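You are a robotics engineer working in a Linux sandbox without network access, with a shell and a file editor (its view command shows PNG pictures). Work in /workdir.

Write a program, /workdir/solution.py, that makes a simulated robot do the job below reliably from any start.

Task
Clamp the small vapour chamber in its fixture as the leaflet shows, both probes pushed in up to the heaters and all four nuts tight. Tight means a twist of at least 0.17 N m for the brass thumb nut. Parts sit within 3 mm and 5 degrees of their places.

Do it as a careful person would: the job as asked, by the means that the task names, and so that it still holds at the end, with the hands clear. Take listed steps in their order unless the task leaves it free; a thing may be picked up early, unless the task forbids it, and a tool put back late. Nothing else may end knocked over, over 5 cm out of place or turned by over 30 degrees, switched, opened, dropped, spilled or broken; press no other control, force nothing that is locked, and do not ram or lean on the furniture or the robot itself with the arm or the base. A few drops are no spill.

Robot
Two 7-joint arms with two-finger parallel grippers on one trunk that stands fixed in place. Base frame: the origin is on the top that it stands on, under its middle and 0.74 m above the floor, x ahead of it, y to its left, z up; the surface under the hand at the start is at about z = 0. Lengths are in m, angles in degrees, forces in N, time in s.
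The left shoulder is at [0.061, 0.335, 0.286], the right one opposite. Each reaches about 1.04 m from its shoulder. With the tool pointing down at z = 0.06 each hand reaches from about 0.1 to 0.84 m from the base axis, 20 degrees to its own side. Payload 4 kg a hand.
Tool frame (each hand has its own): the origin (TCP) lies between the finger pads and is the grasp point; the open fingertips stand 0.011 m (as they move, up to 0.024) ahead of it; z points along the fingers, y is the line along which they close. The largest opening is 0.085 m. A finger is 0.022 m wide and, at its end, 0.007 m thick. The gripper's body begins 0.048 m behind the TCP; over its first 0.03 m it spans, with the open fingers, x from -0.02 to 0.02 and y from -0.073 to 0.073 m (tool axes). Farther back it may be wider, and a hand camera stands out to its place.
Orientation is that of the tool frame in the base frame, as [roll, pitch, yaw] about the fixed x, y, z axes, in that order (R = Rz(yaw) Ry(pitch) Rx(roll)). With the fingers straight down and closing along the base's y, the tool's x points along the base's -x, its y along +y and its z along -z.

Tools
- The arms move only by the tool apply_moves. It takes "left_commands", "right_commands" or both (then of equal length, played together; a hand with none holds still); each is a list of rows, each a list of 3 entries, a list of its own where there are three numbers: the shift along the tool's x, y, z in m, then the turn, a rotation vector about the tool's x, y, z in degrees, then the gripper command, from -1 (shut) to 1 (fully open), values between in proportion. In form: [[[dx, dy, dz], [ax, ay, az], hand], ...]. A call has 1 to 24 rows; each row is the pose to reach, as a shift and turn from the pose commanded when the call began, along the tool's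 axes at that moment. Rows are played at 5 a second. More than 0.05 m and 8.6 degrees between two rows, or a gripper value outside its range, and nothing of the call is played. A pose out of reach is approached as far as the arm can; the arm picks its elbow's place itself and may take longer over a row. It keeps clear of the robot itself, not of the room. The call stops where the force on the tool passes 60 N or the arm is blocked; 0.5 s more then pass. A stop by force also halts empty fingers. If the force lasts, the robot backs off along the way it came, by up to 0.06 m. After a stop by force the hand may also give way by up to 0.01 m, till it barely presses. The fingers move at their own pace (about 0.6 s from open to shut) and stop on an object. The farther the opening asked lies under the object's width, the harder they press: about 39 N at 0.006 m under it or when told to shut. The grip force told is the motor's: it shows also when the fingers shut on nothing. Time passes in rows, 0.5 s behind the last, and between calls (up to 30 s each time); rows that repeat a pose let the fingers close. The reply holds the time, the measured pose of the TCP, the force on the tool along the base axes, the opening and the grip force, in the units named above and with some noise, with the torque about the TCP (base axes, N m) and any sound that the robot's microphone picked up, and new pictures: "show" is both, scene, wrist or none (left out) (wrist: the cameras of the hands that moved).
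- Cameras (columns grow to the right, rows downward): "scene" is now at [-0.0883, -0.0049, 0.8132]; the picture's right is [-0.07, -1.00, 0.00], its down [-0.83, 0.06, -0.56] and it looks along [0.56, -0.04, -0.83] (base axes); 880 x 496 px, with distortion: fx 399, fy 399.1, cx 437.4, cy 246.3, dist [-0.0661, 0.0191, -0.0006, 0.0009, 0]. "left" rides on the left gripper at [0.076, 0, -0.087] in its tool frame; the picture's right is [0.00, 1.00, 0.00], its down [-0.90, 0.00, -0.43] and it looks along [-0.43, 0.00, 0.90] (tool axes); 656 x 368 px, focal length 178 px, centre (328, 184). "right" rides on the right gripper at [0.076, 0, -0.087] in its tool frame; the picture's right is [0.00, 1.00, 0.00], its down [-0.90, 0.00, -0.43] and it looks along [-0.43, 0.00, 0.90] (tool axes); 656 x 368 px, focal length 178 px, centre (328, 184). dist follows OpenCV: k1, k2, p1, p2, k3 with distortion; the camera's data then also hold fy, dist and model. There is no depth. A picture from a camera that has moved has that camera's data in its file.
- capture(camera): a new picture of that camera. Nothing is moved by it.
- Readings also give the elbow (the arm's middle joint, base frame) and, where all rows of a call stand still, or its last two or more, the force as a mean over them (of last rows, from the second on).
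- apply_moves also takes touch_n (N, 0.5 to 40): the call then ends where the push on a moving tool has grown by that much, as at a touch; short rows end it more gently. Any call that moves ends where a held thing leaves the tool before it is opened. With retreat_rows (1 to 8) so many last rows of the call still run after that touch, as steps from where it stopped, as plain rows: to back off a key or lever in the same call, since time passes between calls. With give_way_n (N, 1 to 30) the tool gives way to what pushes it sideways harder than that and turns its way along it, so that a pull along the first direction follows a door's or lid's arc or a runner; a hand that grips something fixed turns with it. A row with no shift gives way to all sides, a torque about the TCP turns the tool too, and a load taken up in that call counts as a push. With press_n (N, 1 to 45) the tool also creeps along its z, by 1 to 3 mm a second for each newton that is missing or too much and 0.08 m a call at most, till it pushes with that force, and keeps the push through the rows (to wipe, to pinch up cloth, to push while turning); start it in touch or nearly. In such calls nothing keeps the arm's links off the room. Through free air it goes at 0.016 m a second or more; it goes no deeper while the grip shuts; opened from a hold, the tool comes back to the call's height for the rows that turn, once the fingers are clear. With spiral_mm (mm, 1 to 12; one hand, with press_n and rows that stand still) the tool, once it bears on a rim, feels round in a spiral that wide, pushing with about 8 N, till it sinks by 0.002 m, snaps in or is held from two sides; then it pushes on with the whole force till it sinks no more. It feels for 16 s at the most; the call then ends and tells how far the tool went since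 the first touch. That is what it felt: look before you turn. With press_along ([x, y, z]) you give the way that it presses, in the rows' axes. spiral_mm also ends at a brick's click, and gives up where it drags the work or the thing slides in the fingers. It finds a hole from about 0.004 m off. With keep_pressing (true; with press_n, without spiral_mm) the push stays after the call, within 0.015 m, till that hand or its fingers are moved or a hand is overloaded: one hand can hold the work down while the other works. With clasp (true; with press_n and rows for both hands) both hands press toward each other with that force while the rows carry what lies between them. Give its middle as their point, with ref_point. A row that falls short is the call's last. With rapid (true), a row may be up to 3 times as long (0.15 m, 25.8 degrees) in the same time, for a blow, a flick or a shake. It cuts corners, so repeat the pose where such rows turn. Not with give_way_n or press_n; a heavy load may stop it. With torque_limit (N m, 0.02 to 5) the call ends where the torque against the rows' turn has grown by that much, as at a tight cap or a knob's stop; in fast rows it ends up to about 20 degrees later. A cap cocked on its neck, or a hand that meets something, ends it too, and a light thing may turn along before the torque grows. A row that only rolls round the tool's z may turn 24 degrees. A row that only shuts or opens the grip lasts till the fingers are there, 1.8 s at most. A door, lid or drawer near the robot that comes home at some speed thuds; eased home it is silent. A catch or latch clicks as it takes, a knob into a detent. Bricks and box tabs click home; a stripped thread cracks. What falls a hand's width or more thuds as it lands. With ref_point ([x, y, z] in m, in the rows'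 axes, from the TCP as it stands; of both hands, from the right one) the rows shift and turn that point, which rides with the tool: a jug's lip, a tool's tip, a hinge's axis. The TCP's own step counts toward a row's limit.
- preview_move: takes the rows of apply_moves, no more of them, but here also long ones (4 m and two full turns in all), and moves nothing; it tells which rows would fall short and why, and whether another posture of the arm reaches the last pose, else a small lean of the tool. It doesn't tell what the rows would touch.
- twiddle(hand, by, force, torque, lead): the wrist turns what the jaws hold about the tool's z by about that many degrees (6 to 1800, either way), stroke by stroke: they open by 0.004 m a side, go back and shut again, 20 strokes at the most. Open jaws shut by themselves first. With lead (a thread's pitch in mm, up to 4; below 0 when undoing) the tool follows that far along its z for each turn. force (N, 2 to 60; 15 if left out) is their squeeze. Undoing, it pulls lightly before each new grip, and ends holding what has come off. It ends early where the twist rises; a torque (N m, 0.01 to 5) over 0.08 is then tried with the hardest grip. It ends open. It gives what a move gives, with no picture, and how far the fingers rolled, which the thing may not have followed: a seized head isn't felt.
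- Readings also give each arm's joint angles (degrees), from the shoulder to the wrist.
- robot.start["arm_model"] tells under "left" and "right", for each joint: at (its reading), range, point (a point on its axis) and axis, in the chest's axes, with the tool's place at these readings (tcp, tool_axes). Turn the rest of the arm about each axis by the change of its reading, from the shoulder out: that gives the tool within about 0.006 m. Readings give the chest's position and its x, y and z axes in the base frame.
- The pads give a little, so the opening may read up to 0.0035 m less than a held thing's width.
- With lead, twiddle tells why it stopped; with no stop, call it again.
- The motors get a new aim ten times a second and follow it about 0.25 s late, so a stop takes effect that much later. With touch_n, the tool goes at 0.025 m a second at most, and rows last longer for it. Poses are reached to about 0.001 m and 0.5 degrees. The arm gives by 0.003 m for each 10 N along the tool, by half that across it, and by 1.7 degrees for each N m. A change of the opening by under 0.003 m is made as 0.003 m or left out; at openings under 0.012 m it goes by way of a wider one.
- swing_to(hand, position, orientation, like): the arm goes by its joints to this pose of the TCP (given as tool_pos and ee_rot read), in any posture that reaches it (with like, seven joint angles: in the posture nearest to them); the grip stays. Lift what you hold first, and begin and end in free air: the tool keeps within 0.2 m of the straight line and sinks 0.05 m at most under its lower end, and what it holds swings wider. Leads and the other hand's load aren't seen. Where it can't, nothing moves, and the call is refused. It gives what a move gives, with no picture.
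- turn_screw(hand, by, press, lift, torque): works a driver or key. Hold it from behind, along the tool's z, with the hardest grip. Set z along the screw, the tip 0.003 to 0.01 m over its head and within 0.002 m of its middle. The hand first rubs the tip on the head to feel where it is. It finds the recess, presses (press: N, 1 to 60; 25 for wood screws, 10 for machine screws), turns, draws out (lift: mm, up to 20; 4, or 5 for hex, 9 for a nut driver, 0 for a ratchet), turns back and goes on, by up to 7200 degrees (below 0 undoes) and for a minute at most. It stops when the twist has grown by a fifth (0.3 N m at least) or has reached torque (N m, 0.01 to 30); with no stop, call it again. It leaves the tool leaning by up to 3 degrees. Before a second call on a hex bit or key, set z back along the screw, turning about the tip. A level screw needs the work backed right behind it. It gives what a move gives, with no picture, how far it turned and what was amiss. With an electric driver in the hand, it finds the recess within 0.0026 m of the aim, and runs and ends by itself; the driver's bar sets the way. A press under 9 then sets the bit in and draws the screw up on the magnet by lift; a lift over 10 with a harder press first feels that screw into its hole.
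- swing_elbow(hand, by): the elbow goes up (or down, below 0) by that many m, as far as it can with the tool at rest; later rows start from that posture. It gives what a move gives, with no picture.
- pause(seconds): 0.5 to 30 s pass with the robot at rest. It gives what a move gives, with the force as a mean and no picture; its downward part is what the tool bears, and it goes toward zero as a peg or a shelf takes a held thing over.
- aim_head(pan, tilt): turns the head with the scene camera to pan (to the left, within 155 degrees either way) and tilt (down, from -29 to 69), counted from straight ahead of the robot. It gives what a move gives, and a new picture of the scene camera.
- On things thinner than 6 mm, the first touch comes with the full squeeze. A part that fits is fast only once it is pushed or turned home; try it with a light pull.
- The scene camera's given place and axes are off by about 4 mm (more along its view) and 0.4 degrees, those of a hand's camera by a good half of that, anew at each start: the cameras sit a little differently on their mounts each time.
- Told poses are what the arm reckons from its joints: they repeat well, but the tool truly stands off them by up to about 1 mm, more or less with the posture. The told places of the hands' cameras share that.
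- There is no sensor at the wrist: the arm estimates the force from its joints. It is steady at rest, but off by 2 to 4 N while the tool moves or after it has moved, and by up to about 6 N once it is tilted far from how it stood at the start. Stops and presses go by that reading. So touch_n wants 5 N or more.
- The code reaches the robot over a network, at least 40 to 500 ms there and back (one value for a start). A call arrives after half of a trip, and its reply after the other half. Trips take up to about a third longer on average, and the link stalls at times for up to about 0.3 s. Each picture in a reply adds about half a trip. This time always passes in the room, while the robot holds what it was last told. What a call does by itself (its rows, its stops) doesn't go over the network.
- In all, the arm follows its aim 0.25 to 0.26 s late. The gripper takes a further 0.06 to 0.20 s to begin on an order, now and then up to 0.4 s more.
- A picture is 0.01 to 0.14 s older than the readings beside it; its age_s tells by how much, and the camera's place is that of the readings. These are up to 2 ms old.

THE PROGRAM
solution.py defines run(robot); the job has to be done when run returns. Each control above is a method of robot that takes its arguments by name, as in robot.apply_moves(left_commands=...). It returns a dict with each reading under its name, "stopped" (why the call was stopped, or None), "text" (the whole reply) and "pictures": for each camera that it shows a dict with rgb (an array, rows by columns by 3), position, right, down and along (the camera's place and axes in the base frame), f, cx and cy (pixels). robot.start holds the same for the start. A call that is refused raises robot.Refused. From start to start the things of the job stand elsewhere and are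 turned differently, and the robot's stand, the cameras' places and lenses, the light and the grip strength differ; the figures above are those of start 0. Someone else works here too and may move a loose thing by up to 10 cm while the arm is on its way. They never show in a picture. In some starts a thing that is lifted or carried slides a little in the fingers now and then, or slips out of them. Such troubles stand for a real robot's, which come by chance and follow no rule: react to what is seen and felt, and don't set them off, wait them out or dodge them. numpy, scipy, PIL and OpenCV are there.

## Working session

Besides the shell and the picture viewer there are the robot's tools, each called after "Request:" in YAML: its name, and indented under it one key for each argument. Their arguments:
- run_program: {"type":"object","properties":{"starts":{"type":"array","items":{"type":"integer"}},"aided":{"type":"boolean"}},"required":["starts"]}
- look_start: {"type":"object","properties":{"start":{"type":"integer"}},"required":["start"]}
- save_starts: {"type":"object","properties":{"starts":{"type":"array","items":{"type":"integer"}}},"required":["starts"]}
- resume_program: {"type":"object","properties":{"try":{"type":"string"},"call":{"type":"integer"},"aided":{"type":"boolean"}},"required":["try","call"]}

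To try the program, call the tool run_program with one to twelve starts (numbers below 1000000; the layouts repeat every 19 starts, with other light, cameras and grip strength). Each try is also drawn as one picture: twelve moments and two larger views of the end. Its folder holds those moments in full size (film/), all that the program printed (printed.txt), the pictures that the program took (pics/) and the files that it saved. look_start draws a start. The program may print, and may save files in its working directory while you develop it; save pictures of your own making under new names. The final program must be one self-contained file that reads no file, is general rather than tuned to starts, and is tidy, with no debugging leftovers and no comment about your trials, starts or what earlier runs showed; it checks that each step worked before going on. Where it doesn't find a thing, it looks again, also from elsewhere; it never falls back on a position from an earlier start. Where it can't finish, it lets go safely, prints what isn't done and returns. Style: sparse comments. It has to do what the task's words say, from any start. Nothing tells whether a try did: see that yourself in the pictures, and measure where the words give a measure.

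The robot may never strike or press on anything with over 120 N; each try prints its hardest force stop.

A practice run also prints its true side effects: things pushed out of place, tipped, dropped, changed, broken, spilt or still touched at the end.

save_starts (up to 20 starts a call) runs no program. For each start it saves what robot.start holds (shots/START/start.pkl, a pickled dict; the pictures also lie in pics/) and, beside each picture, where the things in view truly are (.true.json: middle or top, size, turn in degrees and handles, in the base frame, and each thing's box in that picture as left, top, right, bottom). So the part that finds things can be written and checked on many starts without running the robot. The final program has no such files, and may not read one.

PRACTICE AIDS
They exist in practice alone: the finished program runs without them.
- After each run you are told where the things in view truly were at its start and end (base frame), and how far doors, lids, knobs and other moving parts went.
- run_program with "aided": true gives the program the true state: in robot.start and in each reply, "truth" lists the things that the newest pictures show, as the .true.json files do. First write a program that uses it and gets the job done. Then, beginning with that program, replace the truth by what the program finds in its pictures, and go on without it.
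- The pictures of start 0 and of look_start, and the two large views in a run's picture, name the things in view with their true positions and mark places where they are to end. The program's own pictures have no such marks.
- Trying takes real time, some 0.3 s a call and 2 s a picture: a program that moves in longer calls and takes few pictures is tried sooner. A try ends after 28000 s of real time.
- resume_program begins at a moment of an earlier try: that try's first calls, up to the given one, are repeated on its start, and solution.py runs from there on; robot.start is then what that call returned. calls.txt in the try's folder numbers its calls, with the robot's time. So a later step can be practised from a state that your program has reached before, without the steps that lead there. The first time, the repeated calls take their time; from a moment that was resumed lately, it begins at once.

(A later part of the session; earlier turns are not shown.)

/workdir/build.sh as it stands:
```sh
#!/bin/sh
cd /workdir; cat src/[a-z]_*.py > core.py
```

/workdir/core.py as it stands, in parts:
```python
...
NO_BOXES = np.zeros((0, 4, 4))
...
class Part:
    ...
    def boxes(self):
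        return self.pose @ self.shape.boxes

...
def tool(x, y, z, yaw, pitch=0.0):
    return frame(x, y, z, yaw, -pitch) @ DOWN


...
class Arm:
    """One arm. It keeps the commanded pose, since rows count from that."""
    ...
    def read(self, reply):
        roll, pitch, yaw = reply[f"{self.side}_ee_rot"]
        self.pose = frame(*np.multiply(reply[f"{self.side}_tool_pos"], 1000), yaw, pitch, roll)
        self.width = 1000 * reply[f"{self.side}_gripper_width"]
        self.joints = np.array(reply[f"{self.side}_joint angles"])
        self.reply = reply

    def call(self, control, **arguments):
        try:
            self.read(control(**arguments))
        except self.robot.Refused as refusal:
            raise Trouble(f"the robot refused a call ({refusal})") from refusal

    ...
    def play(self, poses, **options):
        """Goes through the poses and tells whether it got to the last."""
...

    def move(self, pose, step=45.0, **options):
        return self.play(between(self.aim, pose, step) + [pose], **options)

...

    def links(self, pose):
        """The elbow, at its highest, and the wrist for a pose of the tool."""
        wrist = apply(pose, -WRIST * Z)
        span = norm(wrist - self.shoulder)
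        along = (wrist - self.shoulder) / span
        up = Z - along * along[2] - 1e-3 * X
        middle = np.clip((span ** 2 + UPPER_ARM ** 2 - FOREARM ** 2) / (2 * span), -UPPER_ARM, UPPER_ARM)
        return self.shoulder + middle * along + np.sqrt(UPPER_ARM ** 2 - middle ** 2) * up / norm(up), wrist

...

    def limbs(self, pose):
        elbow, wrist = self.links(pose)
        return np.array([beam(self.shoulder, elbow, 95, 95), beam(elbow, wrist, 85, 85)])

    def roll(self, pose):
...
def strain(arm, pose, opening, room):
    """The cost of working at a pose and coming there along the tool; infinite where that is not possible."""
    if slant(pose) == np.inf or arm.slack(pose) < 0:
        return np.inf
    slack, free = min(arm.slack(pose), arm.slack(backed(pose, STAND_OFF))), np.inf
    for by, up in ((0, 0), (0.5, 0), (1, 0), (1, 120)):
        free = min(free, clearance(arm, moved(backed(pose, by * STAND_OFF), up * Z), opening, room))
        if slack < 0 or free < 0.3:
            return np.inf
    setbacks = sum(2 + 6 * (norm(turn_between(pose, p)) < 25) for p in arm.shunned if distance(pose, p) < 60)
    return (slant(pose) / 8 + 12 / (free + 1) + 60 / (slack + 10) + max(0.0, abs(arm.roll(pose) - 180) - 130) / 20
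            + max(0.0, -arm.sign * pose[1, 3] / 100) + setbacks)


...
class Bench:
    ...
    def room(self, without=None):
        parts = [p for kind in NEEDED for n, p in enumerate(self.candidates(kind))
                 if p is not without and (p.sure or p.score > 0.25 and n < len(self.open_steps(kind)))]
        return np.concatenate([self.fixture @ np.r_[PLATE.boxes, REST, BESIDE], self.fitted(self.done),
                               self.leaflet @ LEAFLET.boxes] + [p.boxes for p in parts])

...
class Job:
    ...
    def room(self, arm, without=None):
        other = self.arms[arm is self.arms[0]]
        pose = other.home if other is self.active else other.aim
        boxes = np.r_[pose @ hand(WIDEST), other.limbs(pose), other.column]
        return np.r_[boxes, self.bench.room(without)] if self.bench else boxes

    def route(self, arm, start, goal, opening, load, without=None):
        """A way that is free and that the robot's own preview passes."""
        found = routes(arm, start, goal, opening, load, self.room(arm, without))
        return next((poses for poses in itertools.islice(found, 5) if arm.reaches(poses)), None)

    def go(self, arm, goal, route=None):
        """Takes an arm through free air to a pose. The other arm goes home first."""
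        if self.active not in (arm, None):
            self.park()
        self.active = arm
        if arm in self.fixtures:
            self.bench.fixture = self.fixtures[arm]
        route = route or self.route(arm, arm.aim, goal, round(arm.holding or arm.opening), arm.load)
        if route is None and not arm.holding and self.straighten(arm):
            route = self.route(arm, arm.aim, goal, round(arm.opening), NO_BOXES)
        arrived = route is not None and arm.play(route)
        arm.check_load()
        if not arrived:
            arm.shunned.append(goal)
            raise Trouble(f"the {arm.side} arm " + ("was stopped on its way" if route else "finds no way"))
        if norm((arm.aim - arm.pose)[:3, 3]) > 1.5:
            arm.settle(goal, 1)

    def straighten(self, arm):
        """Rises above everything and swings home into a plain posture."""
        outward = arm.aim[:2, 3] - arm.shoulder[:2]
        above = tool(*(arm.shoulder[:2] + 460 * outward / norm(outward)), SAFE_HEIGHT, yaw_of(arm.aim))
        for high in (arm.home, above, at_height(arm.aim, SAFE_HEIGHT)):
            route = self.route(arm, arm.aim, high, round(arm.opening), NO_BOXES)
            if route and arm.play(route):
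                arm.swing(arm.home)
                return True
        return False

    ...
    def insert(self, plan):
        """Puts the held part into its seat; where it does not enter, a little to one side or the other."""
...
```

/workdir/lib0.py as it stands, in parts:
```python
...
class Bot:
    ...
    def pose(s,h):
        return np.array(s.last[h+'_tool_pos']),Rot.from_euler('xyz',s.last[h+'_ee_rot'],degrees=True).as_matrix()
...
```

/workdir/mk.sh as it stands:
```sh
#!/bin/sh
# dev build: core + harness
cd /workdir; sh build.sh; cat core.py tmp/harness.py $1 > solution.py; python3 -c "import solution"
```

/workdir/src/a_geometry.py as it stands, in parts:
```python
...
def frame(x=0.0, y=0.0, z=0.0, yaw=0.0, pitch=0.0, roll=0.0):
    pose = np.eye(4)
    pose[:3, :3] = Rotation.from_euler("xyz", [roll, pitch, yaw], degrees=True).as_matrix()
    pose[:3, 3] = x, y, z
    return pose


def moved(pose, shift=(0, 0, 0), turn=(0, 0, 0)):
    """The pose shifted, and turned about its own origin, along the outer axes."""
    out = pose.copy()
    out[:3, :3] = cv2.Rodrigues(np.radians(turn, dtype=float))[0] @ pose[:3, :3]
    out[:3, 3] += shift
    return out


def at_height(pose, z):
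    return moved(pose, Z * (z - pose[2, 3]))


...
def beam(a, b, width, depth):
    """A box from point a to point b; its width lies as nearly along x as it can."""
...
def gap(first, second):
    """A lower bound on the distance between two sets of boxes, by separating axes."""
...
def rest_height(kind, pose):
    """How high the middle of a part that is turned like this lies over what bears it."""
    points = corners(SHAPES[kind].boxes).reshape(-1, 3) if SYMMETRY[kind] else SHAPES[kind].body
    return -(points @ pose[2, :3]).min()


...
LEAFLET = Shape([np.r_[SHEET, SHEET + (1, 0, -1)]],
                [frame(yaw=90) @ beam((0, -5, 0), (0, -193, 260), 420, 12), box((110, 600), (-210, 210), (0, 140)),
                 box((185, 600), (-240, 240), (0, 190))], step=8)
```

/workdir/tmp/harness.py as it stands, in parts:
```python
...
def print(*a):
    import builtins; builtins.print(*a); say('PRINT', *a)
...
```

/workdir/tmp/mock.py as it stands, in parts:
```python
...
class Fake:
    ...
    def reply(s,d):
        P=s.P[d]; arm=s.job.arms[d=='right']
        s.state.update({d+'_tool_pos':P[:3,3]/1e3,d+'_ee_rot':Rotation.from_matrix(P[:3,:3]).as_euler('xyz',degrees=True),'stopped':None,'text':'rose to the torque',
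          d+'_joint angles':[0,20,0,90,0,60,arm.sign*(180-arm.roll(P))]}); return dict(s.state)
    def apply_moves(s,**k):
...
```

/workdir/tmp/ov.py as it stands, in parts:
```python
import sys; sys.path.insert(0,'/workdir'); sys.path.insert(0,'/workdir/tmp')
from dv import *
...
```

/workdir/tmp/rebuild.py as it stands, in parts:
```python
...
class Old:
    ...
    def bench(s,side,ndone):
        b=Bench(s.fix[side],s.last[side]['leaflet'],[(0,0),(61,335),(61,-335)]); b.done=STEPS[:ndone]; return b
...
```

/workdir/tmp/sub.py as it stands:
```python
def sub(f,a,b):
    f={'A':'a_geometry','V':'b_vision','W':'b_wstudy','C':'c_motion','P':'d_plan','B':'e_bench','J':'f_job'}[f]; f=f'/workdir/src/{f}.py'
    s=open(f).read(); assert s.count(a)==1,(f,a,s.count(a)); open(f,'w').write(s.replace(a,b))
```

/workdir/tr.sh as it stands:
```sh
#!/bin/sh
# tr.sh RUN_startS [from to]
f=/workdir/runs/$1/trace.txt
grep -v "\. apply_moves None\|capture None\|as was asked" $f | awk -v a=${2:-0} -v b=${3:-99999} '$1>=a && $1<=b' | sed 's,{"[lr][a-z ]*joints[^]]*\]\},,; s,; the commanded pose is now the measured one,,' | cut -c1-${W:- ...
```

```bash
cd /workdir; cat tmp/sub.py; cat > tmp/e1.py <<'EOF'
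import sys; sys.path.insert(0,'/workdir/tmp')
from sub import sub
sub('C','''    def links(self, pose):
        """The elbow, at its highest, and the wrist for a pose of the tool."""
''','''    def links(self, pose, swing=0):
        """The elbow, swung by so much from its highest place, and the wrist for a pose of the tool."""
''')
sub('C','''        up = Z - along * along[2] - 1e-3 * X
''','''        up = Z - along * along[2] - 1e-3 * X
        up = up * np.cos(np.radians(swing)) + np.cross(up, along) * np.sin(np.radians(swing)) if swing else up
''')
sub('C','''    def limbs(self, pose):
        elbow, wrist = self.links(pose)
        return np.array([beam(self.shoulder, elbow, 95, 95), beam(elbow, wrist, 85, 85)])
''','''    def limbs(self, pose, swing=0):
        """The arm's links as boxes. The upper arm bulges to the outer side."""
        elbow, wrist = self.links(pose, swing)
        out = self.sign * np.cross(elbow - self.shoulder, wrist - elbow)
        out *= 45 / (norm(out) + 1e-9)
        return np.array([beam(self.shoulder, elbow, 95, 95), beam(self.shoulder + out, elbow + out, 130, 130),
                         beam(elbow, wrist, 85, 85)])
''')
sub('C','''    def move(self, pose, step=45.0, **options):
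''','''    def fly(self, route, room):
        """Plays a route. Where the arm would come near something with its elbow sunk, it stops to raise the elbow."""
        tight = [k for k, pose in enumerate(route) if min(gap(self.limbs(pose, swing), room) for swing in (-75, 75)) < 15]
        for first, last in itertools.pairwise([0, *tight[::3], len(route)]):
            if not self.play(route[first:last]):
                return False
            if tight and 1000 * self.reply[f"{self.side}_elbow"][2] < self.links(self.pose)[0][2] - 8:
                with contextlib.suppress(Trouble):
                    self.call(self.robot.swing_elbow, hand=self.side, by=0.3)
        return True

    def move(self, pose, step=45.0, **options):
''')
sub('J','''route is not None and arm.play(route)
''','''route is not None and arm.fly(route, self.bench.room() if self.bench else NO_BOXES)
''')
sub('J','''            if route and arm.play(route):
''','''            if route and arm.fly(route, self.bench.room() if self.bench else NO_BOXES):
''')
sub('P','''            + max(0.0, -arm.sign * pose[1, 3] / 100) + setbacks)
''','''            + max(0.0, -arm.sign * pose[1, 3] / 100) + (30 - gap(arm.limbs(pose), room)) / 5 + setbacks)
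''')
EOF
python tmp/e1.py; grep -n "NO_BOXES =" src/*; sh build.sh; cat > tmp/t1.py <<'EOF'
import sys; sys.path.insert(0,'/workdir'); sys.path.insert(0,'/workdir/tmp')
from ov import *
class R: start=S
a=Arm(R,'right'); L=frame(422.6,-175.9,0,-90.35)@LEAFLET.boxes
for p in ((886,-124,35),(877,-122,43.5),(862,-117.5,65)):
    P=frame(*p,-16.7,-30.3,-179.9); print(a.links(P),[ [round(gap(b[None],L),1) for b in a.limbs(P,s)] for s in (0,-20,20,-75,75)], a.limbs(P)[1][:3,3])
a=Arm(R,'left'); P=tool(600,300,40,180); print(a.limbs(P)[:2,:3,3])
a=Arm(R,'right'); L=frame(526,-222,0,-90)@LEAFLET.boxes
P=frame(689,36,44,89.9,-29.9,-179.9)
for s in (0,-20,-40,-55,-75): print(s,a.links(P,s)[0],[round(gap(b[None],L),1) for b in a.limbs(P,s)])
EOF
python tmp/t1.py
```

```text
def sub(f,a,b):
    f={'A':'a_geometry','V':'b_vision','W':'b_wstudy','C':'c_motion','P':'d_plan','B':'e_bench','J':'f_job'}[f]; f=f'/workdir/src/{f}.py'
    s=open(f).read(); assert s.count(a)==1,(f,a,s.count(a)); open(f,'w').write(s.replace(a,b))
src/b_vision.py:5:NO_BOXES = np.zeros((0, 4, 4))
(array([ 446.13, -188.46,  353.25]), array([736.28, -79.65, 302.22])) [[30.0, np.float64(-21.6), 30.0], [30.0, np.float64(-32.1), 30.0], [30.0, np.float64(-9.4), 30.0], [np.float64(7.2), np.float64(-49.6), 30.0], [30.0, np.float64(25.2), 30.0]] [ 267.42 -303.56  319.54]
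(array([ 440.71, -187.41,  377.56]), array([727.28, -77.65, 310.72])) [[30.0, np.float64(-10.2), 30.0], [30.0, np.float64(-20.4), 30.0], [30.0, np.float64(1.4), 30.0], [np.float64(9.7), np.float64(-45.2), 30.0], [30.0, 30.0, 30.0]] [ 265.   -302.92  331.7 ]
(array([ 430.08, -185.63,  411.97]), array([712.28, -73.15, 332.22])) [[30.0, np.float64(2.5), 30.0], [30.0, np.float64(-12.2), 30.0], [30.0, np.float64(15.9), 30.0], [np.float64(17.5), np.float64(-36.4), 30.0], [30.0, 30.0, 30.0]] [ 260.26 -301.82  348.9 ]
[[217.14 325.06 426.23]
 [220.08 369.96 426.24]]
0 [ 422.99 -209.26  451.92] [30.0, 30.0, 30.0]
-20 [ 440.01 -257.9   442.85] [30.0, 30.0, 30.0]
-40 [ 455.67 -300.45  416.73] [30.0, np.float64(18.5), 30.0]
-55 [ 465.38 -325.22  387.77] [30.0, np.float64(-13.9), 30.0]
-75 [ 474.36 -345.53  340.39] [np.float64(25.6), np.float64(-31.8), 30.0]
```

```bash
cd /workdir; export OMP_NUM_THREADS=1; (timeout 550 python tmp/mock.py 0 1 9 12 13 > tmp/m1.txt 2>&1 &  timeout 550 python tmp/mock.py 2 3 4 5 6 7 8 10 11 14 15 16 17 18 > tmp/m2.txt 2>&1; wait); cat tmp/m1.txt tmp/m2.txt
```

```text
layout 0 15
Traceback (most recent call last):
  File "/workdir/tmp/mock.py", line 73, in <module>
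    for h in (300,220,220): vs.append(j.look_at(arm,apply(j.bench.fixture,-23*X),h,unlike=vs))
                                      ~~~~~~~~~^^^^^^^^^^^^^^^^^^^^^^^^^^^^^^^^^^^^^^^^^^^^^^
  File "/workdir/core.py", line 1629, in look_at
    self.go(arm, pose)
    ~~~~~~~^^^^^^^^^^^
  File "/workdir/core.py", line 1588, in go
    arrived = route is not None and arm.fly(route, self.bench.room() if self.bench else NO_BOXES)
                                    ~~~~~~~^^^^^^^^^^^^^^^^^^^^^^^^^^^^^^^^^^^^^^^^^^^^^^^^^^^^^^
  File "/workdir/core.py", line 1050, in fly
    self.call(self.robot.swing_elbow, hand=self.side, by=0.3)
              ^^^^^^^^^^^^^^^^^^^^^^
AttributeError: 'Fake' object has no attribute 'swing_elbow'
layout 2 15
   audit views 3
   robot 520 cpu 28
layout 3 15
   nut [ 227. -426.] right cost 10.8 tilt 15.0 15.0 w 25 to [ 304. -412.    8.] rows 6
   audit views 3
   robot 552 cpu 34
layout 4 15
LOCATE chamber [383. 222.  14.]
   chamber [383. 222.] left cost 6.3 tilt 0.0 0.0 w 50 to [292. 186.   2.] rows 11
LOCATE chamber [292. 186.   2.]
   audit views 3
   robot 523 cpu 31
layout 5 15
   nut [ 152. -297.] left cost 14.7 tilt 15.0 15.0 w 25 to [ 206. -240.    8.] rows 6
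   audit views 3
   robot 567 cpu 33
layout 6 15
   audit views 3
   robot 502 cpu 27
layout 7 15
   audit views 3
   robot 553 cpu 26
layout 8 15
   audit views 3
   robot 540 cpu 27
layout 10 15
LOCATE chamber [353. 191.  11.]
   chamber [353. 191.] left cost 8.0 tilt 0.0 0.0 w 50 to [288. 130.   2.] rows 7
LOCATE chamber [288. 130.   2.]
   audit views 3
   robot 520 cpu 30
layout 11 15
LOCATE chamber [359. 225.  12.]
   chamber [359. 225.] left cost 10.3 tilt 0.0 0.0 w 80 to [288. 190.   2.] rows 18
LOCATE chamber [288. 190.   2.]
   audit views 3
   robot 525 cpu 30
layout 14 15
   audit views 3
   robot 492 cpu 28
layout 15 15
   cradle [ 55. 181.] right cost 11.0 tilt 15.0 15.0 w 50 to [202. -16.   9.] rows 17
LOCATE chamber [407. 194.  10.]
   chamber [407. 194.] left cost 10.0 tilt 0.0 0.0 w 50 to [292. 194.   2.] rows 18
LOCATE chamber [292. 194.   2.]
   nut [ 115. -150.] left cost 11.8 tilt 8.0 8.0 w 25 to [202. -76.   8.] rows 7
   audit views 3
   robot 569 cpu 37
layout 16 15
   audit views 3
   robot 523 cpu 26
layout 17 15
   audit views 3
   robot 504 cpu 24
layout 18 15
LOCATE chamber [396. 147.  15.]
   chamber [396. 147.] left cost 9.7 tilt 0.0 0.0 w 50 to [288.  94.   2.] rows 10
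LOCATE chamber [288.  94.   2.]
   nut [ 171. -398.] left cost 16.6 tilt 15.0 15.0 w 25 to [ 288. -236.    8.] rows 11
   audit views 3
   robot 558 cpu 33
```

```bash
cd /workdir; grep -n "PRINT" runs/033_start30[0138]/trace.txt | cut -c1-200
```

```text
runs/033_start300/trace.txt:138: 577 1841.0 PRINT The probe 2 is not found in its seat.
runs/033_start300/trace.txt:149: 610 1883.0 PRINT The stack is built and clamped.
runs/033_start301/trace.txt:71: 422 1101.0 PRINT Trying again: the nut 4 does not go in.
runs/033_start301/trace.txt:138: 617 1593.6 PRINT The stack is built and clamped.
runs/033_start303/trace.txt:20: 145  227.3 PRINT Trying again: the part has slipped out of the fingers.
runs/033_start303/trace.txt:84: 494 1073.5 PRINT Trying again: the part has slipped out of the fingers.
runs/033_start303/trace.txt:149: 679 1802.8 PRINT The probe 1 is not found in its seat.
runs/033_start303/trace.txt:156: 712 1846.5 PRINT The stack is built and clamped.
runs/033_start308/trace.txt:20: 129  193.0 PRINT Trying again: the fingers closed to 0 mm on the probe.
runs/033_start308/trace.txt:39: 261  397.0 PRINT Trying again: the fingers closed to 68 mm on the chamber.
runs/033_start308/trace.txt:43: 289  439.8 PRINT Trying again: the fingers closed to 36 mm on the chamber.
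runs/033_start308/trace.txt:150: 679 1971.6 PRINT The stack is built and clamped.
```

```bash
cd /workdir; python - <<'EOF'
s=open('tmp/mock.py').read()
s=s.replace("""d+'_joint angles':[0,20""","""d+'_elbow':arm.links(P)[0]/1e3,d+'_joint angles':[0,20""")
open('tmp/mock.py','w').write(s)
EOF
export OMP_NUM_THREADS=1; (timeout 550 python tmp/mock.py 0 1 9  > tmp/m1.txt 2>&1 &  timeout 550 python tmp/mock.py 12 13 > tmp/m2.txt 2>&1; wait); cat tmp/m1.txt tmp/m2.txt
```

```text
layout 0 15
   heater [925. -48.] left cost 19.2 tilt 45.0 45.0 w 20 to [725. 107.  12.] rows 13
   audit views 3
   robot 598 cpu 31
layout 1 15
   chamber [751. -18.] right cost 14.4 tilt 15.0 15.0 w 80 to [682.  16.   2.] rows 6
   sink [ 866. -177.] right cost 15.4 tilt 15.0 15.0 w 50 to [321.  34.   4.] rows 36
   audit views 3
   robot 591 cpu 34
layout 9 15
   cradle [900.  90.] left cost 14.6 tilt 30.0 30.0 w 80 to [577. 106.   9.] rows 20
   sink [ 833. -114.] right cost 11.8 tilt 30.0 30.0 w 80 to [695.  42.   4.] rows 15
   audit views 3
   robot 624 cpu 32
layout 12 15
   audit views 3
   robot 566 cpu 27
layout 13 15
LOCATE chamber [258.  49.  10.]
   chamber [258.  49.] right cost 5.9 tilt 0.0 0.0 w 80 to [314. -12.   2.] rows 11
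LOCATE chamber [314. -12.   2.]
   nut [799.   3.] left cost 12.6 tilt 15.0 15.0 w 25 to [673.  30.   8.] rows 8
   nut [822. 286.] left cost 13.6 tilt 8.0 8.0 w 25 to [608. 178.   8.] rows 13
   nut [ 857. -125.] right cost 16.2 tilt 30.0 30.0 w 25 to [644.  -1.   8.] rows 14
   audit views 3
   robot 681 cpu 46
```

```bash
cd /workdir; W=200 ./tr.sh 033_start308 110 330; echo; W=200 ./tr.sh 033_start301 400 470; echo;  W=200 ./tr.sh 033_start300 560 620; W=200 ./tr.sh 033_start303 660 720
```

```text
 110  166.7 take w15.9 held [ 0.1 -0.  -0.1  0.   0.   0. ] j[ 52.  50. -29.  95.  32.  44.  35.] 
 116  177.4 insert probe 1 [ 0.5  0.3 -0.   0.   0.2 -0.1] 
 120  181.3 plan <L c15.4 probe[ 213.2 -324.8    8. ] y-247 t0 s0.92 p1.5 w16 t12,12 probe 2> 
 129  193.0 TROUBLE in take the fingers closed to 0 mm on the probe
 129  193.0 PRINT Trying again: the fingers closed to 0 mm on the probe.
 141  209.2 study probe [ 214.1 -320.7    9.1] F[-183. -386.    8.]t0 s0.84 TRUTH [-184. -386.    7.]t0 
 150  224.2 study probe [ 198.4 -399.2    9.1] F[-183. -385.    8.]t0 s0.85 TRUTH [-184. -386.    7.]t0 
 150  224.2 plan <R c14.2 probe[ 198.5 -398.4    9.1] y-246 t0 s0.89 p1.0S w16 t30,30 via[ 288.  -140.4    9.1]y-45t0> 
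 167  257.7 take w15.9 held [ 0.2  0.   0.2  0.  -0.   0. ] j[-62.  42. -19. 135.   3.  33. 154.] 
 171  265.3 feel [ 2.5 -0.1 -5.4 -0.   0.   0.1] F[-0.2, -1.4, 0.9] 
 188  289.9 study probe [ 288.  -140.4    9.1] F[ -99. -132.    8.]t0 s0.88 TRUTH [-50.  20.  19.]t0 [ -99. -133.    7.]t0 
 188  289.9 set_down . cpu4
 188  289.9 plan <R c6.6 probe[ 290.2 -141.8    9.1] y-226 t0 s0.93 p1.0S w16 t0,0 probe 2> 
 203  316.1 take w15.9 held [ 0.2 -0.  -0.1  0.   0.   0. ] j[ 31.  33. -11. 134.  24.  15.  72.] 
 212  329.7 insert probe 2 [ 0.5 -0.4 -0.1 -0.1  0.1 -0.1] 
 225  341.8 study chamber [378.2 215.3  12.5] F[  6. 197.  12.]t1 s0.77 TRUTH [  7. 197.  13.]t0 cpu3
 225  341.8 plan <L c7.7 chamber[375.6 212.9  12.8] y-110 t1 s0.78 p1.2S w50 t1,0 via[285.2 189.1   3. ]y-135t0> 
 237  363.0 take w50.0 held [-0.   0.   0.2  0.   0.   0. ] j[ 21.  34.   2. 125.  -2.  22. -87.] 
 241  369.8 feel [-0.2  0.4 -5.   0.2 -0.  -0.3] F[-0.6, -1.1, -1.2] 
 253  383.2 study chamber [285.2 189.1   3. ] F[-90. 175.  -2.]t1 s0.46 TRUTH [-91. 174.   1.]t0 
 253  383.2 set_down . cpu4
 253  383.2 plan <L c8.3 chamber[285.6 190.1  -0.7] y-135 t1 s0.81 p1.3S w80 t1,0 via[287.8 189.6   3.3]y-135t0> 
 261  397.0 TROUBLE in take the fingers closed to 68 mm on the chamber
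 261  397.0 PRINT Trying again: the fingers closed to 68 mm on the chamber.
 274  411.0 study chamber [287.3 187.4   9.5] F[-91. 174.  -2.]t1 s0.45 TRUTH [-92. 173.   1.]t0 
 274  411.0 plan <R c9.9 chamber[285.1 188.9  -1. ] y-135 t1 s0.88 p1.3S w50 t1,0 via[287.8 189.6   3.3]y-135t0> 
 289  439.8 TROUBLE in take the fingers closed to 36 mm on the chamber
 289  439.8 PRINT Trying again: the fingers closed to 36 mm on the chamber.
 301  451.9 study chamber [285.3 188.2   6.9] F[-90. 172.   2.]t0 s0.90 TRUTH [-89. 174.   1.]t0 
 301  451.9 plan <L c7.2 chamber[284.9 185.7   3. ] y-135 t0 s0.90 p1.3S w50 t0,0 chamber> 
 316  477.3 take w50.0 held [ 0.2 -0.  -0.2  0.   0.   0. ] j[ 31.  32.  -1. 140.   4.   9. 100.] 
 324  488.7 insert chamber [ 0.5 -0.1  0.2 -0.3 -0.1 -0.2] 
 328  492.8 plan <L c2.9 sink[553.2 331.7   4. ] y11 t0 s0.81 p1.5 w50 t0,0 heat sink> 

 401 1079.0 feel [ 1.2  0.3 -6.1 -0.1 -0.   0.2] F[0.3, -1.0, 1.0] 
 403 1080.4 check_hold w24.1 [-2.   0.  -0.5  0.   0.   0. ] 
 406 1084.5 feel [ 0.2  0.3 -6.5 -0.1 -0.   0.2] F[0.2, 0.0, 1.9] 
 408 1086.0 check_hold w24.1 [-2.4  0.  -0.5  0.   0.   0. ] 
 414 1092.6 feel [ 0.4 -0.1 -6.8  0.3  0.4  0.2] F[-0.7, -1.5, 0.8] 
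 416 1094.1 check_hold w24.1 [-2.8  0.  -0.5  0.   0.   0. ] 
 421 1099.5 feel [ 1.2  1.3 -6.7 -0.3  0.3 -0. ] F[-0.9, 0.6, 1.5] 
 422 1101.0 TROUBLE in insert the nut 4 does not go in
 422 1101.0 PRINT Trying again: the nut 4 does not go in.
 426 1110.9 feel [  0.2  -0.  -10.3  -0.2   0.1   0.1] F[0.5, -0.8, 0.7] 
 438 1125.8 study nut [ 407.5 -140.7    8.2] F[  37. -148.    9.]t2 s0.56 TRUTH [ 28. -61.  88.]t0 [  38. -148.    9.]t0 cpu4
 438 1125.8 set_down . cpu5
 438 1125.8 put_aside . cpu8
 450 1141.1 audit  -> None 
 450 1141.1 plan <R c4.9 nut[ 406.9 -139.5    8.4] y-76 t2 s0.70 p1.1S w25 t2,0 nut 4> 
 463 1159.7 take w24.8 held [0.1 0.  0.4 0.  0.  0. ] j[ 26.  38.  -3. 116.   4.  26.  12.] 
 468 1167.3 insert nut 4 [-0.1  0.6  6.3  0.2  0.2 -0. ] 
 469 1229.8   . twiddle None {'fingers rolled': 900.0, 'strokes': 6} [0.3413, -0.052, 0.1111] [-0.1, 2.0, -0.3] [-0.11, 0.24, 0.0] 0.0377
 470 1290.7   . twiddle None {'fingers rolled': 800.0, 'strokes': 5} [0.3416, -0.0521, 0.109] [0.9, -0.1, -0.1] [0.14, 0.34, 0.07] 0.0377

 563 1819.0 take w24.8 held [-0.5  0.   0.2  0.   0.   0. ] j[ 39.  37. -22.  97.  17.  49.  21.] 
 563 1819.0 insert nut 4 [ 0.2  0.4  0.1  0.1  0.1 -0.1] 
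 564 1830.6   . twiddle the twist at the wrist rose to the torque asked for {'fingers rolled': 11.0, 'strokes': 2} [0.3421, -0.0513, 0.1083] [0.6, -0.5, 0.3] [0.07, 0.09, 0.09] 0.0377
 564 1830.6 screw . 
 577 1841.0 sits probe 2 False 
 577 1841.0 PRINT The probe 2 is not found in its seat.
 586 1847.4 study probe [296.1 -10.4  20.4] F[-49. -20.  22.]t0 s0.62 TRUTH [-49.  20.  20.]t0 [-49. -20.  20.]t0 cpu3
 586 1847.4 audit  -> None cpu4
 591 1857.6 feel [-0.5 -0.4 -5.   0.1  0.1  0.2] F[0.5, -1.8, 0.2] 
 592 1859.1 press nut 1 True ('l', np.float64(0.0), [0.5, -1.8, 0.2]) work
 597 1865.7 feel [ 0.5 -0.5 -5.  -0.1  0.  -0.2] F[0.7, 0.4, 0.5] 
 598 1867.2 press nut 2 True ('l', np.float64(0.0), [0.7, 0.4, 0.5]) work
 603 1873.4 feel [-0.  -0.4 -5.1 -0.1  0.  -0.3] F[0.7, -0.9, 0.9] 
 604 1875.0 press nut 3 True ('l', np.float64(0.1), [0.7, -0.9, 0.9]) work
 609 1881.4 feel [ 0.1 -0.4 -5.1 -0.1 -0.1 -0.2] F[0.7, -0.9, 1.5] 
 610 1883.0 press nut 4 True ('l', np.float64(0.1), [0.7, -0.9, 1.5]) work
 610 1883.0 PRINT The stack is built and clamped.
 613 1889.0 END cpu 71
 661 1771.9 agrees True nut[ 342.6 -152.3   88.9] y-0 t0 s0.50 p1.0S 
 665 1777.3 take w24.8 held [-0.3  0.   0.5  0.   0.   0. ] j[ 78.  33.  64. 125. -42.  47. -76.] 
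 665 1777.3 insert nut 4 [-0.3  0.3  0.1 -0.1  0.  -0.1] 
 666 1789.7   . twiddle the twist at the wrist rose to the torque asked for {'fingers rolled': 17.0, 'strokes': 2} [0.3421, -0.1529, 0.1093] [-1.1, -0.5, 0.0] [0.02, -0.24, 0.03] 0.0375
 666 1789.7 screw . 
 679 1802.8 sits probe 1 False 
 679 1802.8 PRINT The probe 1 is not found in its seat.
 688 1810.4 study probe [296.7 -70.3  21.7] F[-50.  20.  18.]t0 s0.63 TRUTH [-50. -21.  19.]t90 [-50.  20.  19.]t0 
 688 1810.4 audit  -> None cpu3
 694 1821.8 press nut 1 True ('r', np.float64(-1.3), [0.2, -1.0, 0.7]) work
 700 1830.0 press nut 2 True ('r', np.float64(-1.3), [-0.8, -0.6, 0.3]) work
 706 1838.2 press nut 3 True ('r', np.float64(-1.2), [-0.7, -0.6, 0.8]) work
 712 1846.5 press nut 4 True ('r', np.float64(-1.4), [0.7, -1.4, 0.0]) work
 712 1846.5 PRINT The stack is built and clamped.
 714 1850.8 END cpu 96
```

```bash
cd /workdir; grep -n "class Part" -A48 src/b_vision.py; cat src/b_wstudy.py
```

```text
197:class Part:
198-    """A part as last seen: how sure that was, the size of a pixel on it, and whether it was studied from all sides."""
199-
200-    def __init__(self, kind, pose, score=1.0, pixel=1.0, studied=False):
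201-        self.kind, self.pose, self.score, self.pixel, self.studied = kind, pose, score, pixel, studied
202-        self.shape = SHAPES[kind]
203-
204-    @property
205-    def merit(self):
206-        return self.score - 0.15 * self.pixel + 0.3 * self.studied
207-
208-    @property
209-    def sure(self):
210-        return self.studied or self.score > 0.55
211-
212-    @property
213-    def on_mat(self):
214-        return resting(self.kind, self.pose) and self.spot[2] - rest_height(self.kind, self.pose) < 3.5
215-
216-    @property
217-    def upright(self):
218-        return righted(self.kind, self.pose)[2, 2] > 0.999
219-
220-    @property
221-    def boxes(self):
222-        return self.pose @ self.shape.boxes
223-
224-    @property
225-    def spot(self):
226-        return self.pose[:3, 3]
227-
228-    def gone(self, view):
229-        """Whether a view shows bare mat in its place."""
230-        points = np.r_[upper_face(self.kind, self.pose), self.spot + level(circle(3 * view.pixel(self.spot), 8), 0)]
231-        seen = view.sees(points)
232-        return view.pixel(self.spot) < 2.6 and seen.mean() > 0.7 and view.has("mat", points[seen]).mean() > 0.85
233-
234-    def overlaps(self, other):
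235-        doubt = 4 * max(self.pixel, other.pixel)
236-        if self.kind == other.kind:
237-            return distance(self.pose, other.pose) < self.shape.half[:2].min() + doubt
238-        if self.studied or other.studied:
239-            return gap(self.boxes[:1], other.boxes[:1]) < -3
240-        return any((np.abs(apply(inv(a.pose), b.spot))[:2] < a.shape.half[:2] + doubt).all()
241-                   for a, b in ((self, other), (other, self)))
242-
243-
244-@functools.cache
245-def skin(kind):


# ---------------------------------------------------------------- parts that have fallen

# What known things look like; a shiny one may show any colour.
LOOKS = ("mat", "shiny", "red", "yellow", "pale", "black")


def widened(mask, size=5):
    return cv2.dilate(mask.astype(np.uint8), np.ones((size, size), np.uint8)) > 0


def relative(channel, where):
    """A channel of a picture over its mean in the nearby pixels of a region."""
    where = where.astype(np.float32)
    return channel * cv2.blur(where, (61, 61)) / (cv2.blur(channel * where, (61, 61)) + 1e-6)


def blot(kind, view, boxes, looks):
    """A map of a view: above 0 where it shows what may be an unknown part of this kind, below 0 where it does not."""
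    colours, labels = view.colours, view.cover(boxes, [LOOKS.index(look) for look in looks])
    near = {look: widened(labels == n) for n, look in enumerate(LOOKS)}
    known = np.any([near[look] & colours[look] for look in LOOKS[2:]], 0) | (labels > 0) & (colours["black"] | colours["red"])
    own = colours[COLOUR[kind]] & ~(known & colours["red"] & (kind != "cradle"))
    own = cv2.morphologyEx(own.astype(np.uint8), cv2.MORPH_OPEN, np.ones((2, 2), np.uint8))
    own = cv2.morphologyEx(own, cv2.MORPH_CLOSE, np.ones((5, 5), np.uint8))
    if kind != "sink":
        cv2.drawContours(own, cv2.findContours(own * ~known, cv2.RETR_EXTERNAL, cv2.CHAIN_APPROX_SIMPLE)[0], -1, 1, -1)
    doubtful = near["shiny"] | near.get(COLOUR[kind], False) | widened(view.cover(view.screens))
    picture = np.select([colours["mat"] & (own == 0), doubtful, own > 0, known], [-1.5, 0, 1, -1], 0.7 if kind in (*SHINY, "sleeve") else 0.2)
    if kind == "sleeve":
        # Its side takes on the green of the mat, on the grey plate only its brightness tells, and wide sheens are not it.
        plate = colours["pale"] & near["pale"] & ~near["shiny"]
        picture[widened(~widened(picture < 1, 29), 45) & (picture == 1)] = 0
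        picture[colours["mat"] & near["mat"] & (relative(view.depth, colours["mat"]) < 0.65)] = 0.5
        picture[widened(~widened(~plate | (relative(view.value, plate) < 1.15), 3), 3)] = 1
    return picture


def block(centre, reach, count):
    """A lattice of points in space."""
    ticks = [np.linspace(c - r, c + r, n) for c, r, n in zip(centre, np.broadcast_to(reach, 3), np.broadcast_to(count, 3))]
    return np.stack(np.meshgrid(*ticks, indexing="ij"), -1)


def votes(points, views, blots):
    """What the blot of each view says of points in space, and whether it sees them."""
    flat, shape = points.reshape(-1, 3), (len(views), *points.shape[:-1])
    seen = np.array([view.sees(flat) for view in views]).reshape(shape)
    return np.array([b[view.at(flat)] for view, b in zip(views, blots)]).reshape(shape) * seen, seen


def likely_spots(kind, spot, views, blots, ground):
    """The places near a spot on which the blots of the views meet, the likeliest first."""
    half = SHAPES[kind].half
    points = block((spot[0], spot[1], 54), (180, 180, 52), (91, 91, 27))
    said, seen = votes(points, views, blots)
    mass = np.clip(said.sum(0) / np.maximum(seen.sum(0), 2) - 0.4, 0, 0.5)
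    mass *= points[..., 2] < ground(points[:, :, :1]) + 1.5 * norm(half)
    mass = ndimage.gaussian_filter(mass, half.mean() / 7, mode="constant") / (1 + (norm((points - spot)[..., :2], axis=-1) / 150) ** 2)
    while mass.max() > 0.015:
        centre = points.reshape(-1, 3)[mass.argmax()]
        mass[norm(points - centre, axis=-1) < norm(half) + 8] = 0
        yield centre


@functools.cache
def facets(kind):
    """Points on the faces of a part, and for each the outward area that it stands for."""
    ticks = (-0.88, -0.33, 0.33, 0.88)
    if SYMMETRY[kind]:
        unit = [(np.roll((s, a, b), k), np.roll(s * X, k) / 4) for k in range(3) for s in (1, -1) for a in ticks for b in ticks]
    else:
        unit = [((*r * out, s), s * Z / 8) for out in circle(1, 12) for r in (0.5, 0.9) for s in (1, -1)]
        unit += [((*out, z), np.r_[out, 0] / 4) for out in circle(1, 12) for z in ticks]
    points, areas = np.array(unit).transpose(1, 0, 2)
    boxes = SHAPES[kind].boxes[:1 + (kind in ("sink", "nut"))]
    return (np.concatenate([apply(b, points) for b in boxes]),
            np.concatenate([areas * np.linalg.det(b) / np.diag(b)[:3] for b in boxes]))


def distinct(kind, poses):
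    """The poses that are not turned much like an earlier one."""
    kept = []
    for pose in poses:
        if all(norm(turn_between(nearest_twin(kind, pose, other), other)) > 12 for other in kept):
            kept.append(pose)
            yield pose


def lookalikes(part):
    """The poses in which a part has about the same outline."""
    turns = [moved(np.eye(4), turn=turn) for turn in Rotation.create_group("O").as_rotvec(degrees=True)]
    half = part.shape.half
    return distinct(part.kind, [part.pose @ turn for turn in turns if np.allclose(np.abs(apply(turn, half)), half, atol=2)])


def outline_poses(kind, centre, views, blots):
    """Poses near a point in which a part's outline best fills its blots: some for each of its stances, and some at any tilt."""
    half, count = SHAPES[kind].half, 45
    reach = 1.3 * norm(half) + 12
    grid = block(centre, reach, count)
    fields = [ndimage.gaussian_filter(said - 2.0 * (grid[..., 2] < -4), 0.5) for said in votes(grid, views, blots)[0]]
    points, areas = facets(kind)

    def worth(turns, spots):
        turns, total = turns.as_matrix(), 0
        cells = (np.einsum("nij,kj->ink", turns, points) + (spots - centre + reach).T[..., None]) * (count - 1) / (2 * reach)
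        for view, field in zip(views, fields):
            facing = np.einsum("nij,ni->nj", turns, view.eye - spots) @ areas.T - (points * areas).sum(1)
            front = facing > 0
            facing[front] *= ndimage.map_coordinates(field, cells[:, front], order=1, cval=-1.5)
            total += (facing * front).sum(1) / norm(view.eye - spots, axis=1)
        return total

    rng = np.random.default_rng(0)
    groups = [(Rotation.from_euler("xz", [(roll, a) for a in range(0, 360, 6)], degrees=True), Z, 5) for roll in STANCES[kind]]
    for turns, axes, wanted in groups + [(Rotation.random(400, rng), 1, 20)]:
        spots = centre + rng.normal(0, 2, (len(turns), 3))
        best = worth(turns, spots)
        for n, spread in enumerate(np.geomspace(1, 0.05, 110)):
            if n == 45:
                keep = np.argsort(-best)[:120]
                turns, spots, best = turns[keep], spots[keep], best[keep]
            new_turns = Rotation.from_rotvec(rng.normal(0, 0.25 * spread, spots.shape) * axes) * turns
            new_spots = spots + rng.normal(0, 0.15 * half.max() * spread, spots.shape)
            scores = worth(new_turns, new_spots)
            better = scores > best
            turns[better], spots[better], best[better] = new_turns[better], new_spots[better], scores[better]
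        poses = (moved(frame(*spots[n]), turn=turns[n].as_rotvec(degrees=True)) for n in np.argsort(-best))
        yield from itertools.islice(distinct(kind, poses), wanted)


def rating(kind, pose, views, blots):
    """How well several views agree with a part in about that pose that fills its blots."""
    total, (points, areas) = 0.0, facets(kind)
    for view, b in zip(views, blots):
        near = fit(SHAPES[kind], pose, [view], (0.5, 0.5, 0, 0, 0, 0), 1.5)
        inner = apply(near, 0.9 * points)
        weights = np.maximum(((apply(inv(near), view.eye) - points) * areas).sum(1), 0) * view.sees(inner) + 1e-9
        beyond = np.average(b[view.at(inner)] < 0, weights=weights)
        apart = (b[surroundings(kind, near, view)] < 0.3).mean() ** (1 + (kind == "sink"))
        edged = min(1.0, 2 * support(SHAPES[kind], near, view)) if kind == "sleeve" else 1.0
        total += likeness(kind, near, view) * (1 - beyond) * apart * edged
    return total / max(1.8, sum(np.sqrt(shown(kind, pose, view)) for view in views))


def examined(kind, pose, views, blots, things):
    """A part fitted to the views from that pose, and rated. One that lies flat on one of the things is the likelier."""
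    pose, square = righted(kind, pose), resting(kind, pose)
    for reach in np.arange(3, SHAPES[kind].half.max() / 6 + 3, 4)[::-1]:
        pose = fit(SHAPES[kind], pose, views, (4, 4, 4, 12 * (not square), 12 * (not square), 12), reach)
    score, inside = rating(kind, pose, views, blots), np.abs(inv(things) @ pose[:, 3])[:, :3] < 1
    heights = pose[2, 3] - rest_height(kind, pose) - corners(things[inside[:, :2].all(1)])[..., 2].max(1)
    lift = min(heights, key=abs, default=np.inf)
    if square and abs(lift) < 3.5:
        pose = moved(pose, -lift * Z)
    else:
        score *= 0.85 if gap(pose @ SHAPES[kind].boxes, things) < 4 and heights.max(initial=-9) > -4 else 0.5
    buried = gap(pose[None] @ np.diag([0.1, 0.1, 0.1, 1]), things) < -4
    return Part(kind, pose, score * (not buried), studied=True)


def study(kind, spot, views, blots, seats, things, ground):
    """Finds a part near a spot, however it lies, from several views.

    seats are poses that it may have slid into, things what it may lie on; ground tells how high those reach.
    """
    seated = [fit(SHAPES[kind], pose, views, (0.7, 0.7, 1, 1, 1, 1), 2) for pose in seats]
    parts = [Part(kind, pose, rating(kind, pose, views, blots), studied=True) for pose in seated]
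    parts = [part for part in parts if part.score > 0.4]
    for centre in itertools.islice(likely_spots(kind, spot, views, blots, ground), 4):
        parts += [examined(kind, pose, views, blots, things) for pose in outline_poses(kind, centre, views, blots)]
        best = max(parts, key=lambda part: part.score)
        parts += [examined(kind, pose, views, blots, things) for pose in lookalikes(best)]
        if best.score > 0.4:
            break
    return max(parts, key=lambda part: part.score * (0.8 if kind == "sink" and part.pose[2, 2] < 0 else 1), default=None)
```

```bash
cd /workdir; cat > tmp/e2.py <<'EOF'
import sys; sys.path.insert(0,'/workdir/tmp')
from sub import sub
sub('W','''heights.max(initial=-9) > -4 else 0.5
''','''heights.max(initial=-9) > -4 else 0.5
        pose = moved(pose, -heights.max(initial=-9).clip(max=0) * square * Z) if len(heights) else pose
''')
EOF
cat > tmp/e2.py <<'EOF'
import sys; sys.path.insert(0,'/workdir/tmp')
from sub import sub
sub('W','''heights.max(initial=-9) > -4 else 0.5
''','''heights.max(initial=-9) > -4 else 0.5
        pose = at_height(pose, max(pose[2, 3], rest_height(kind, pose))) if square else pose
''')
EOF
python tmp/e2.py; sh mk.sh; cp -r src tmp/src_v10; python -c "import solution"
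```

```text
(no output)
```

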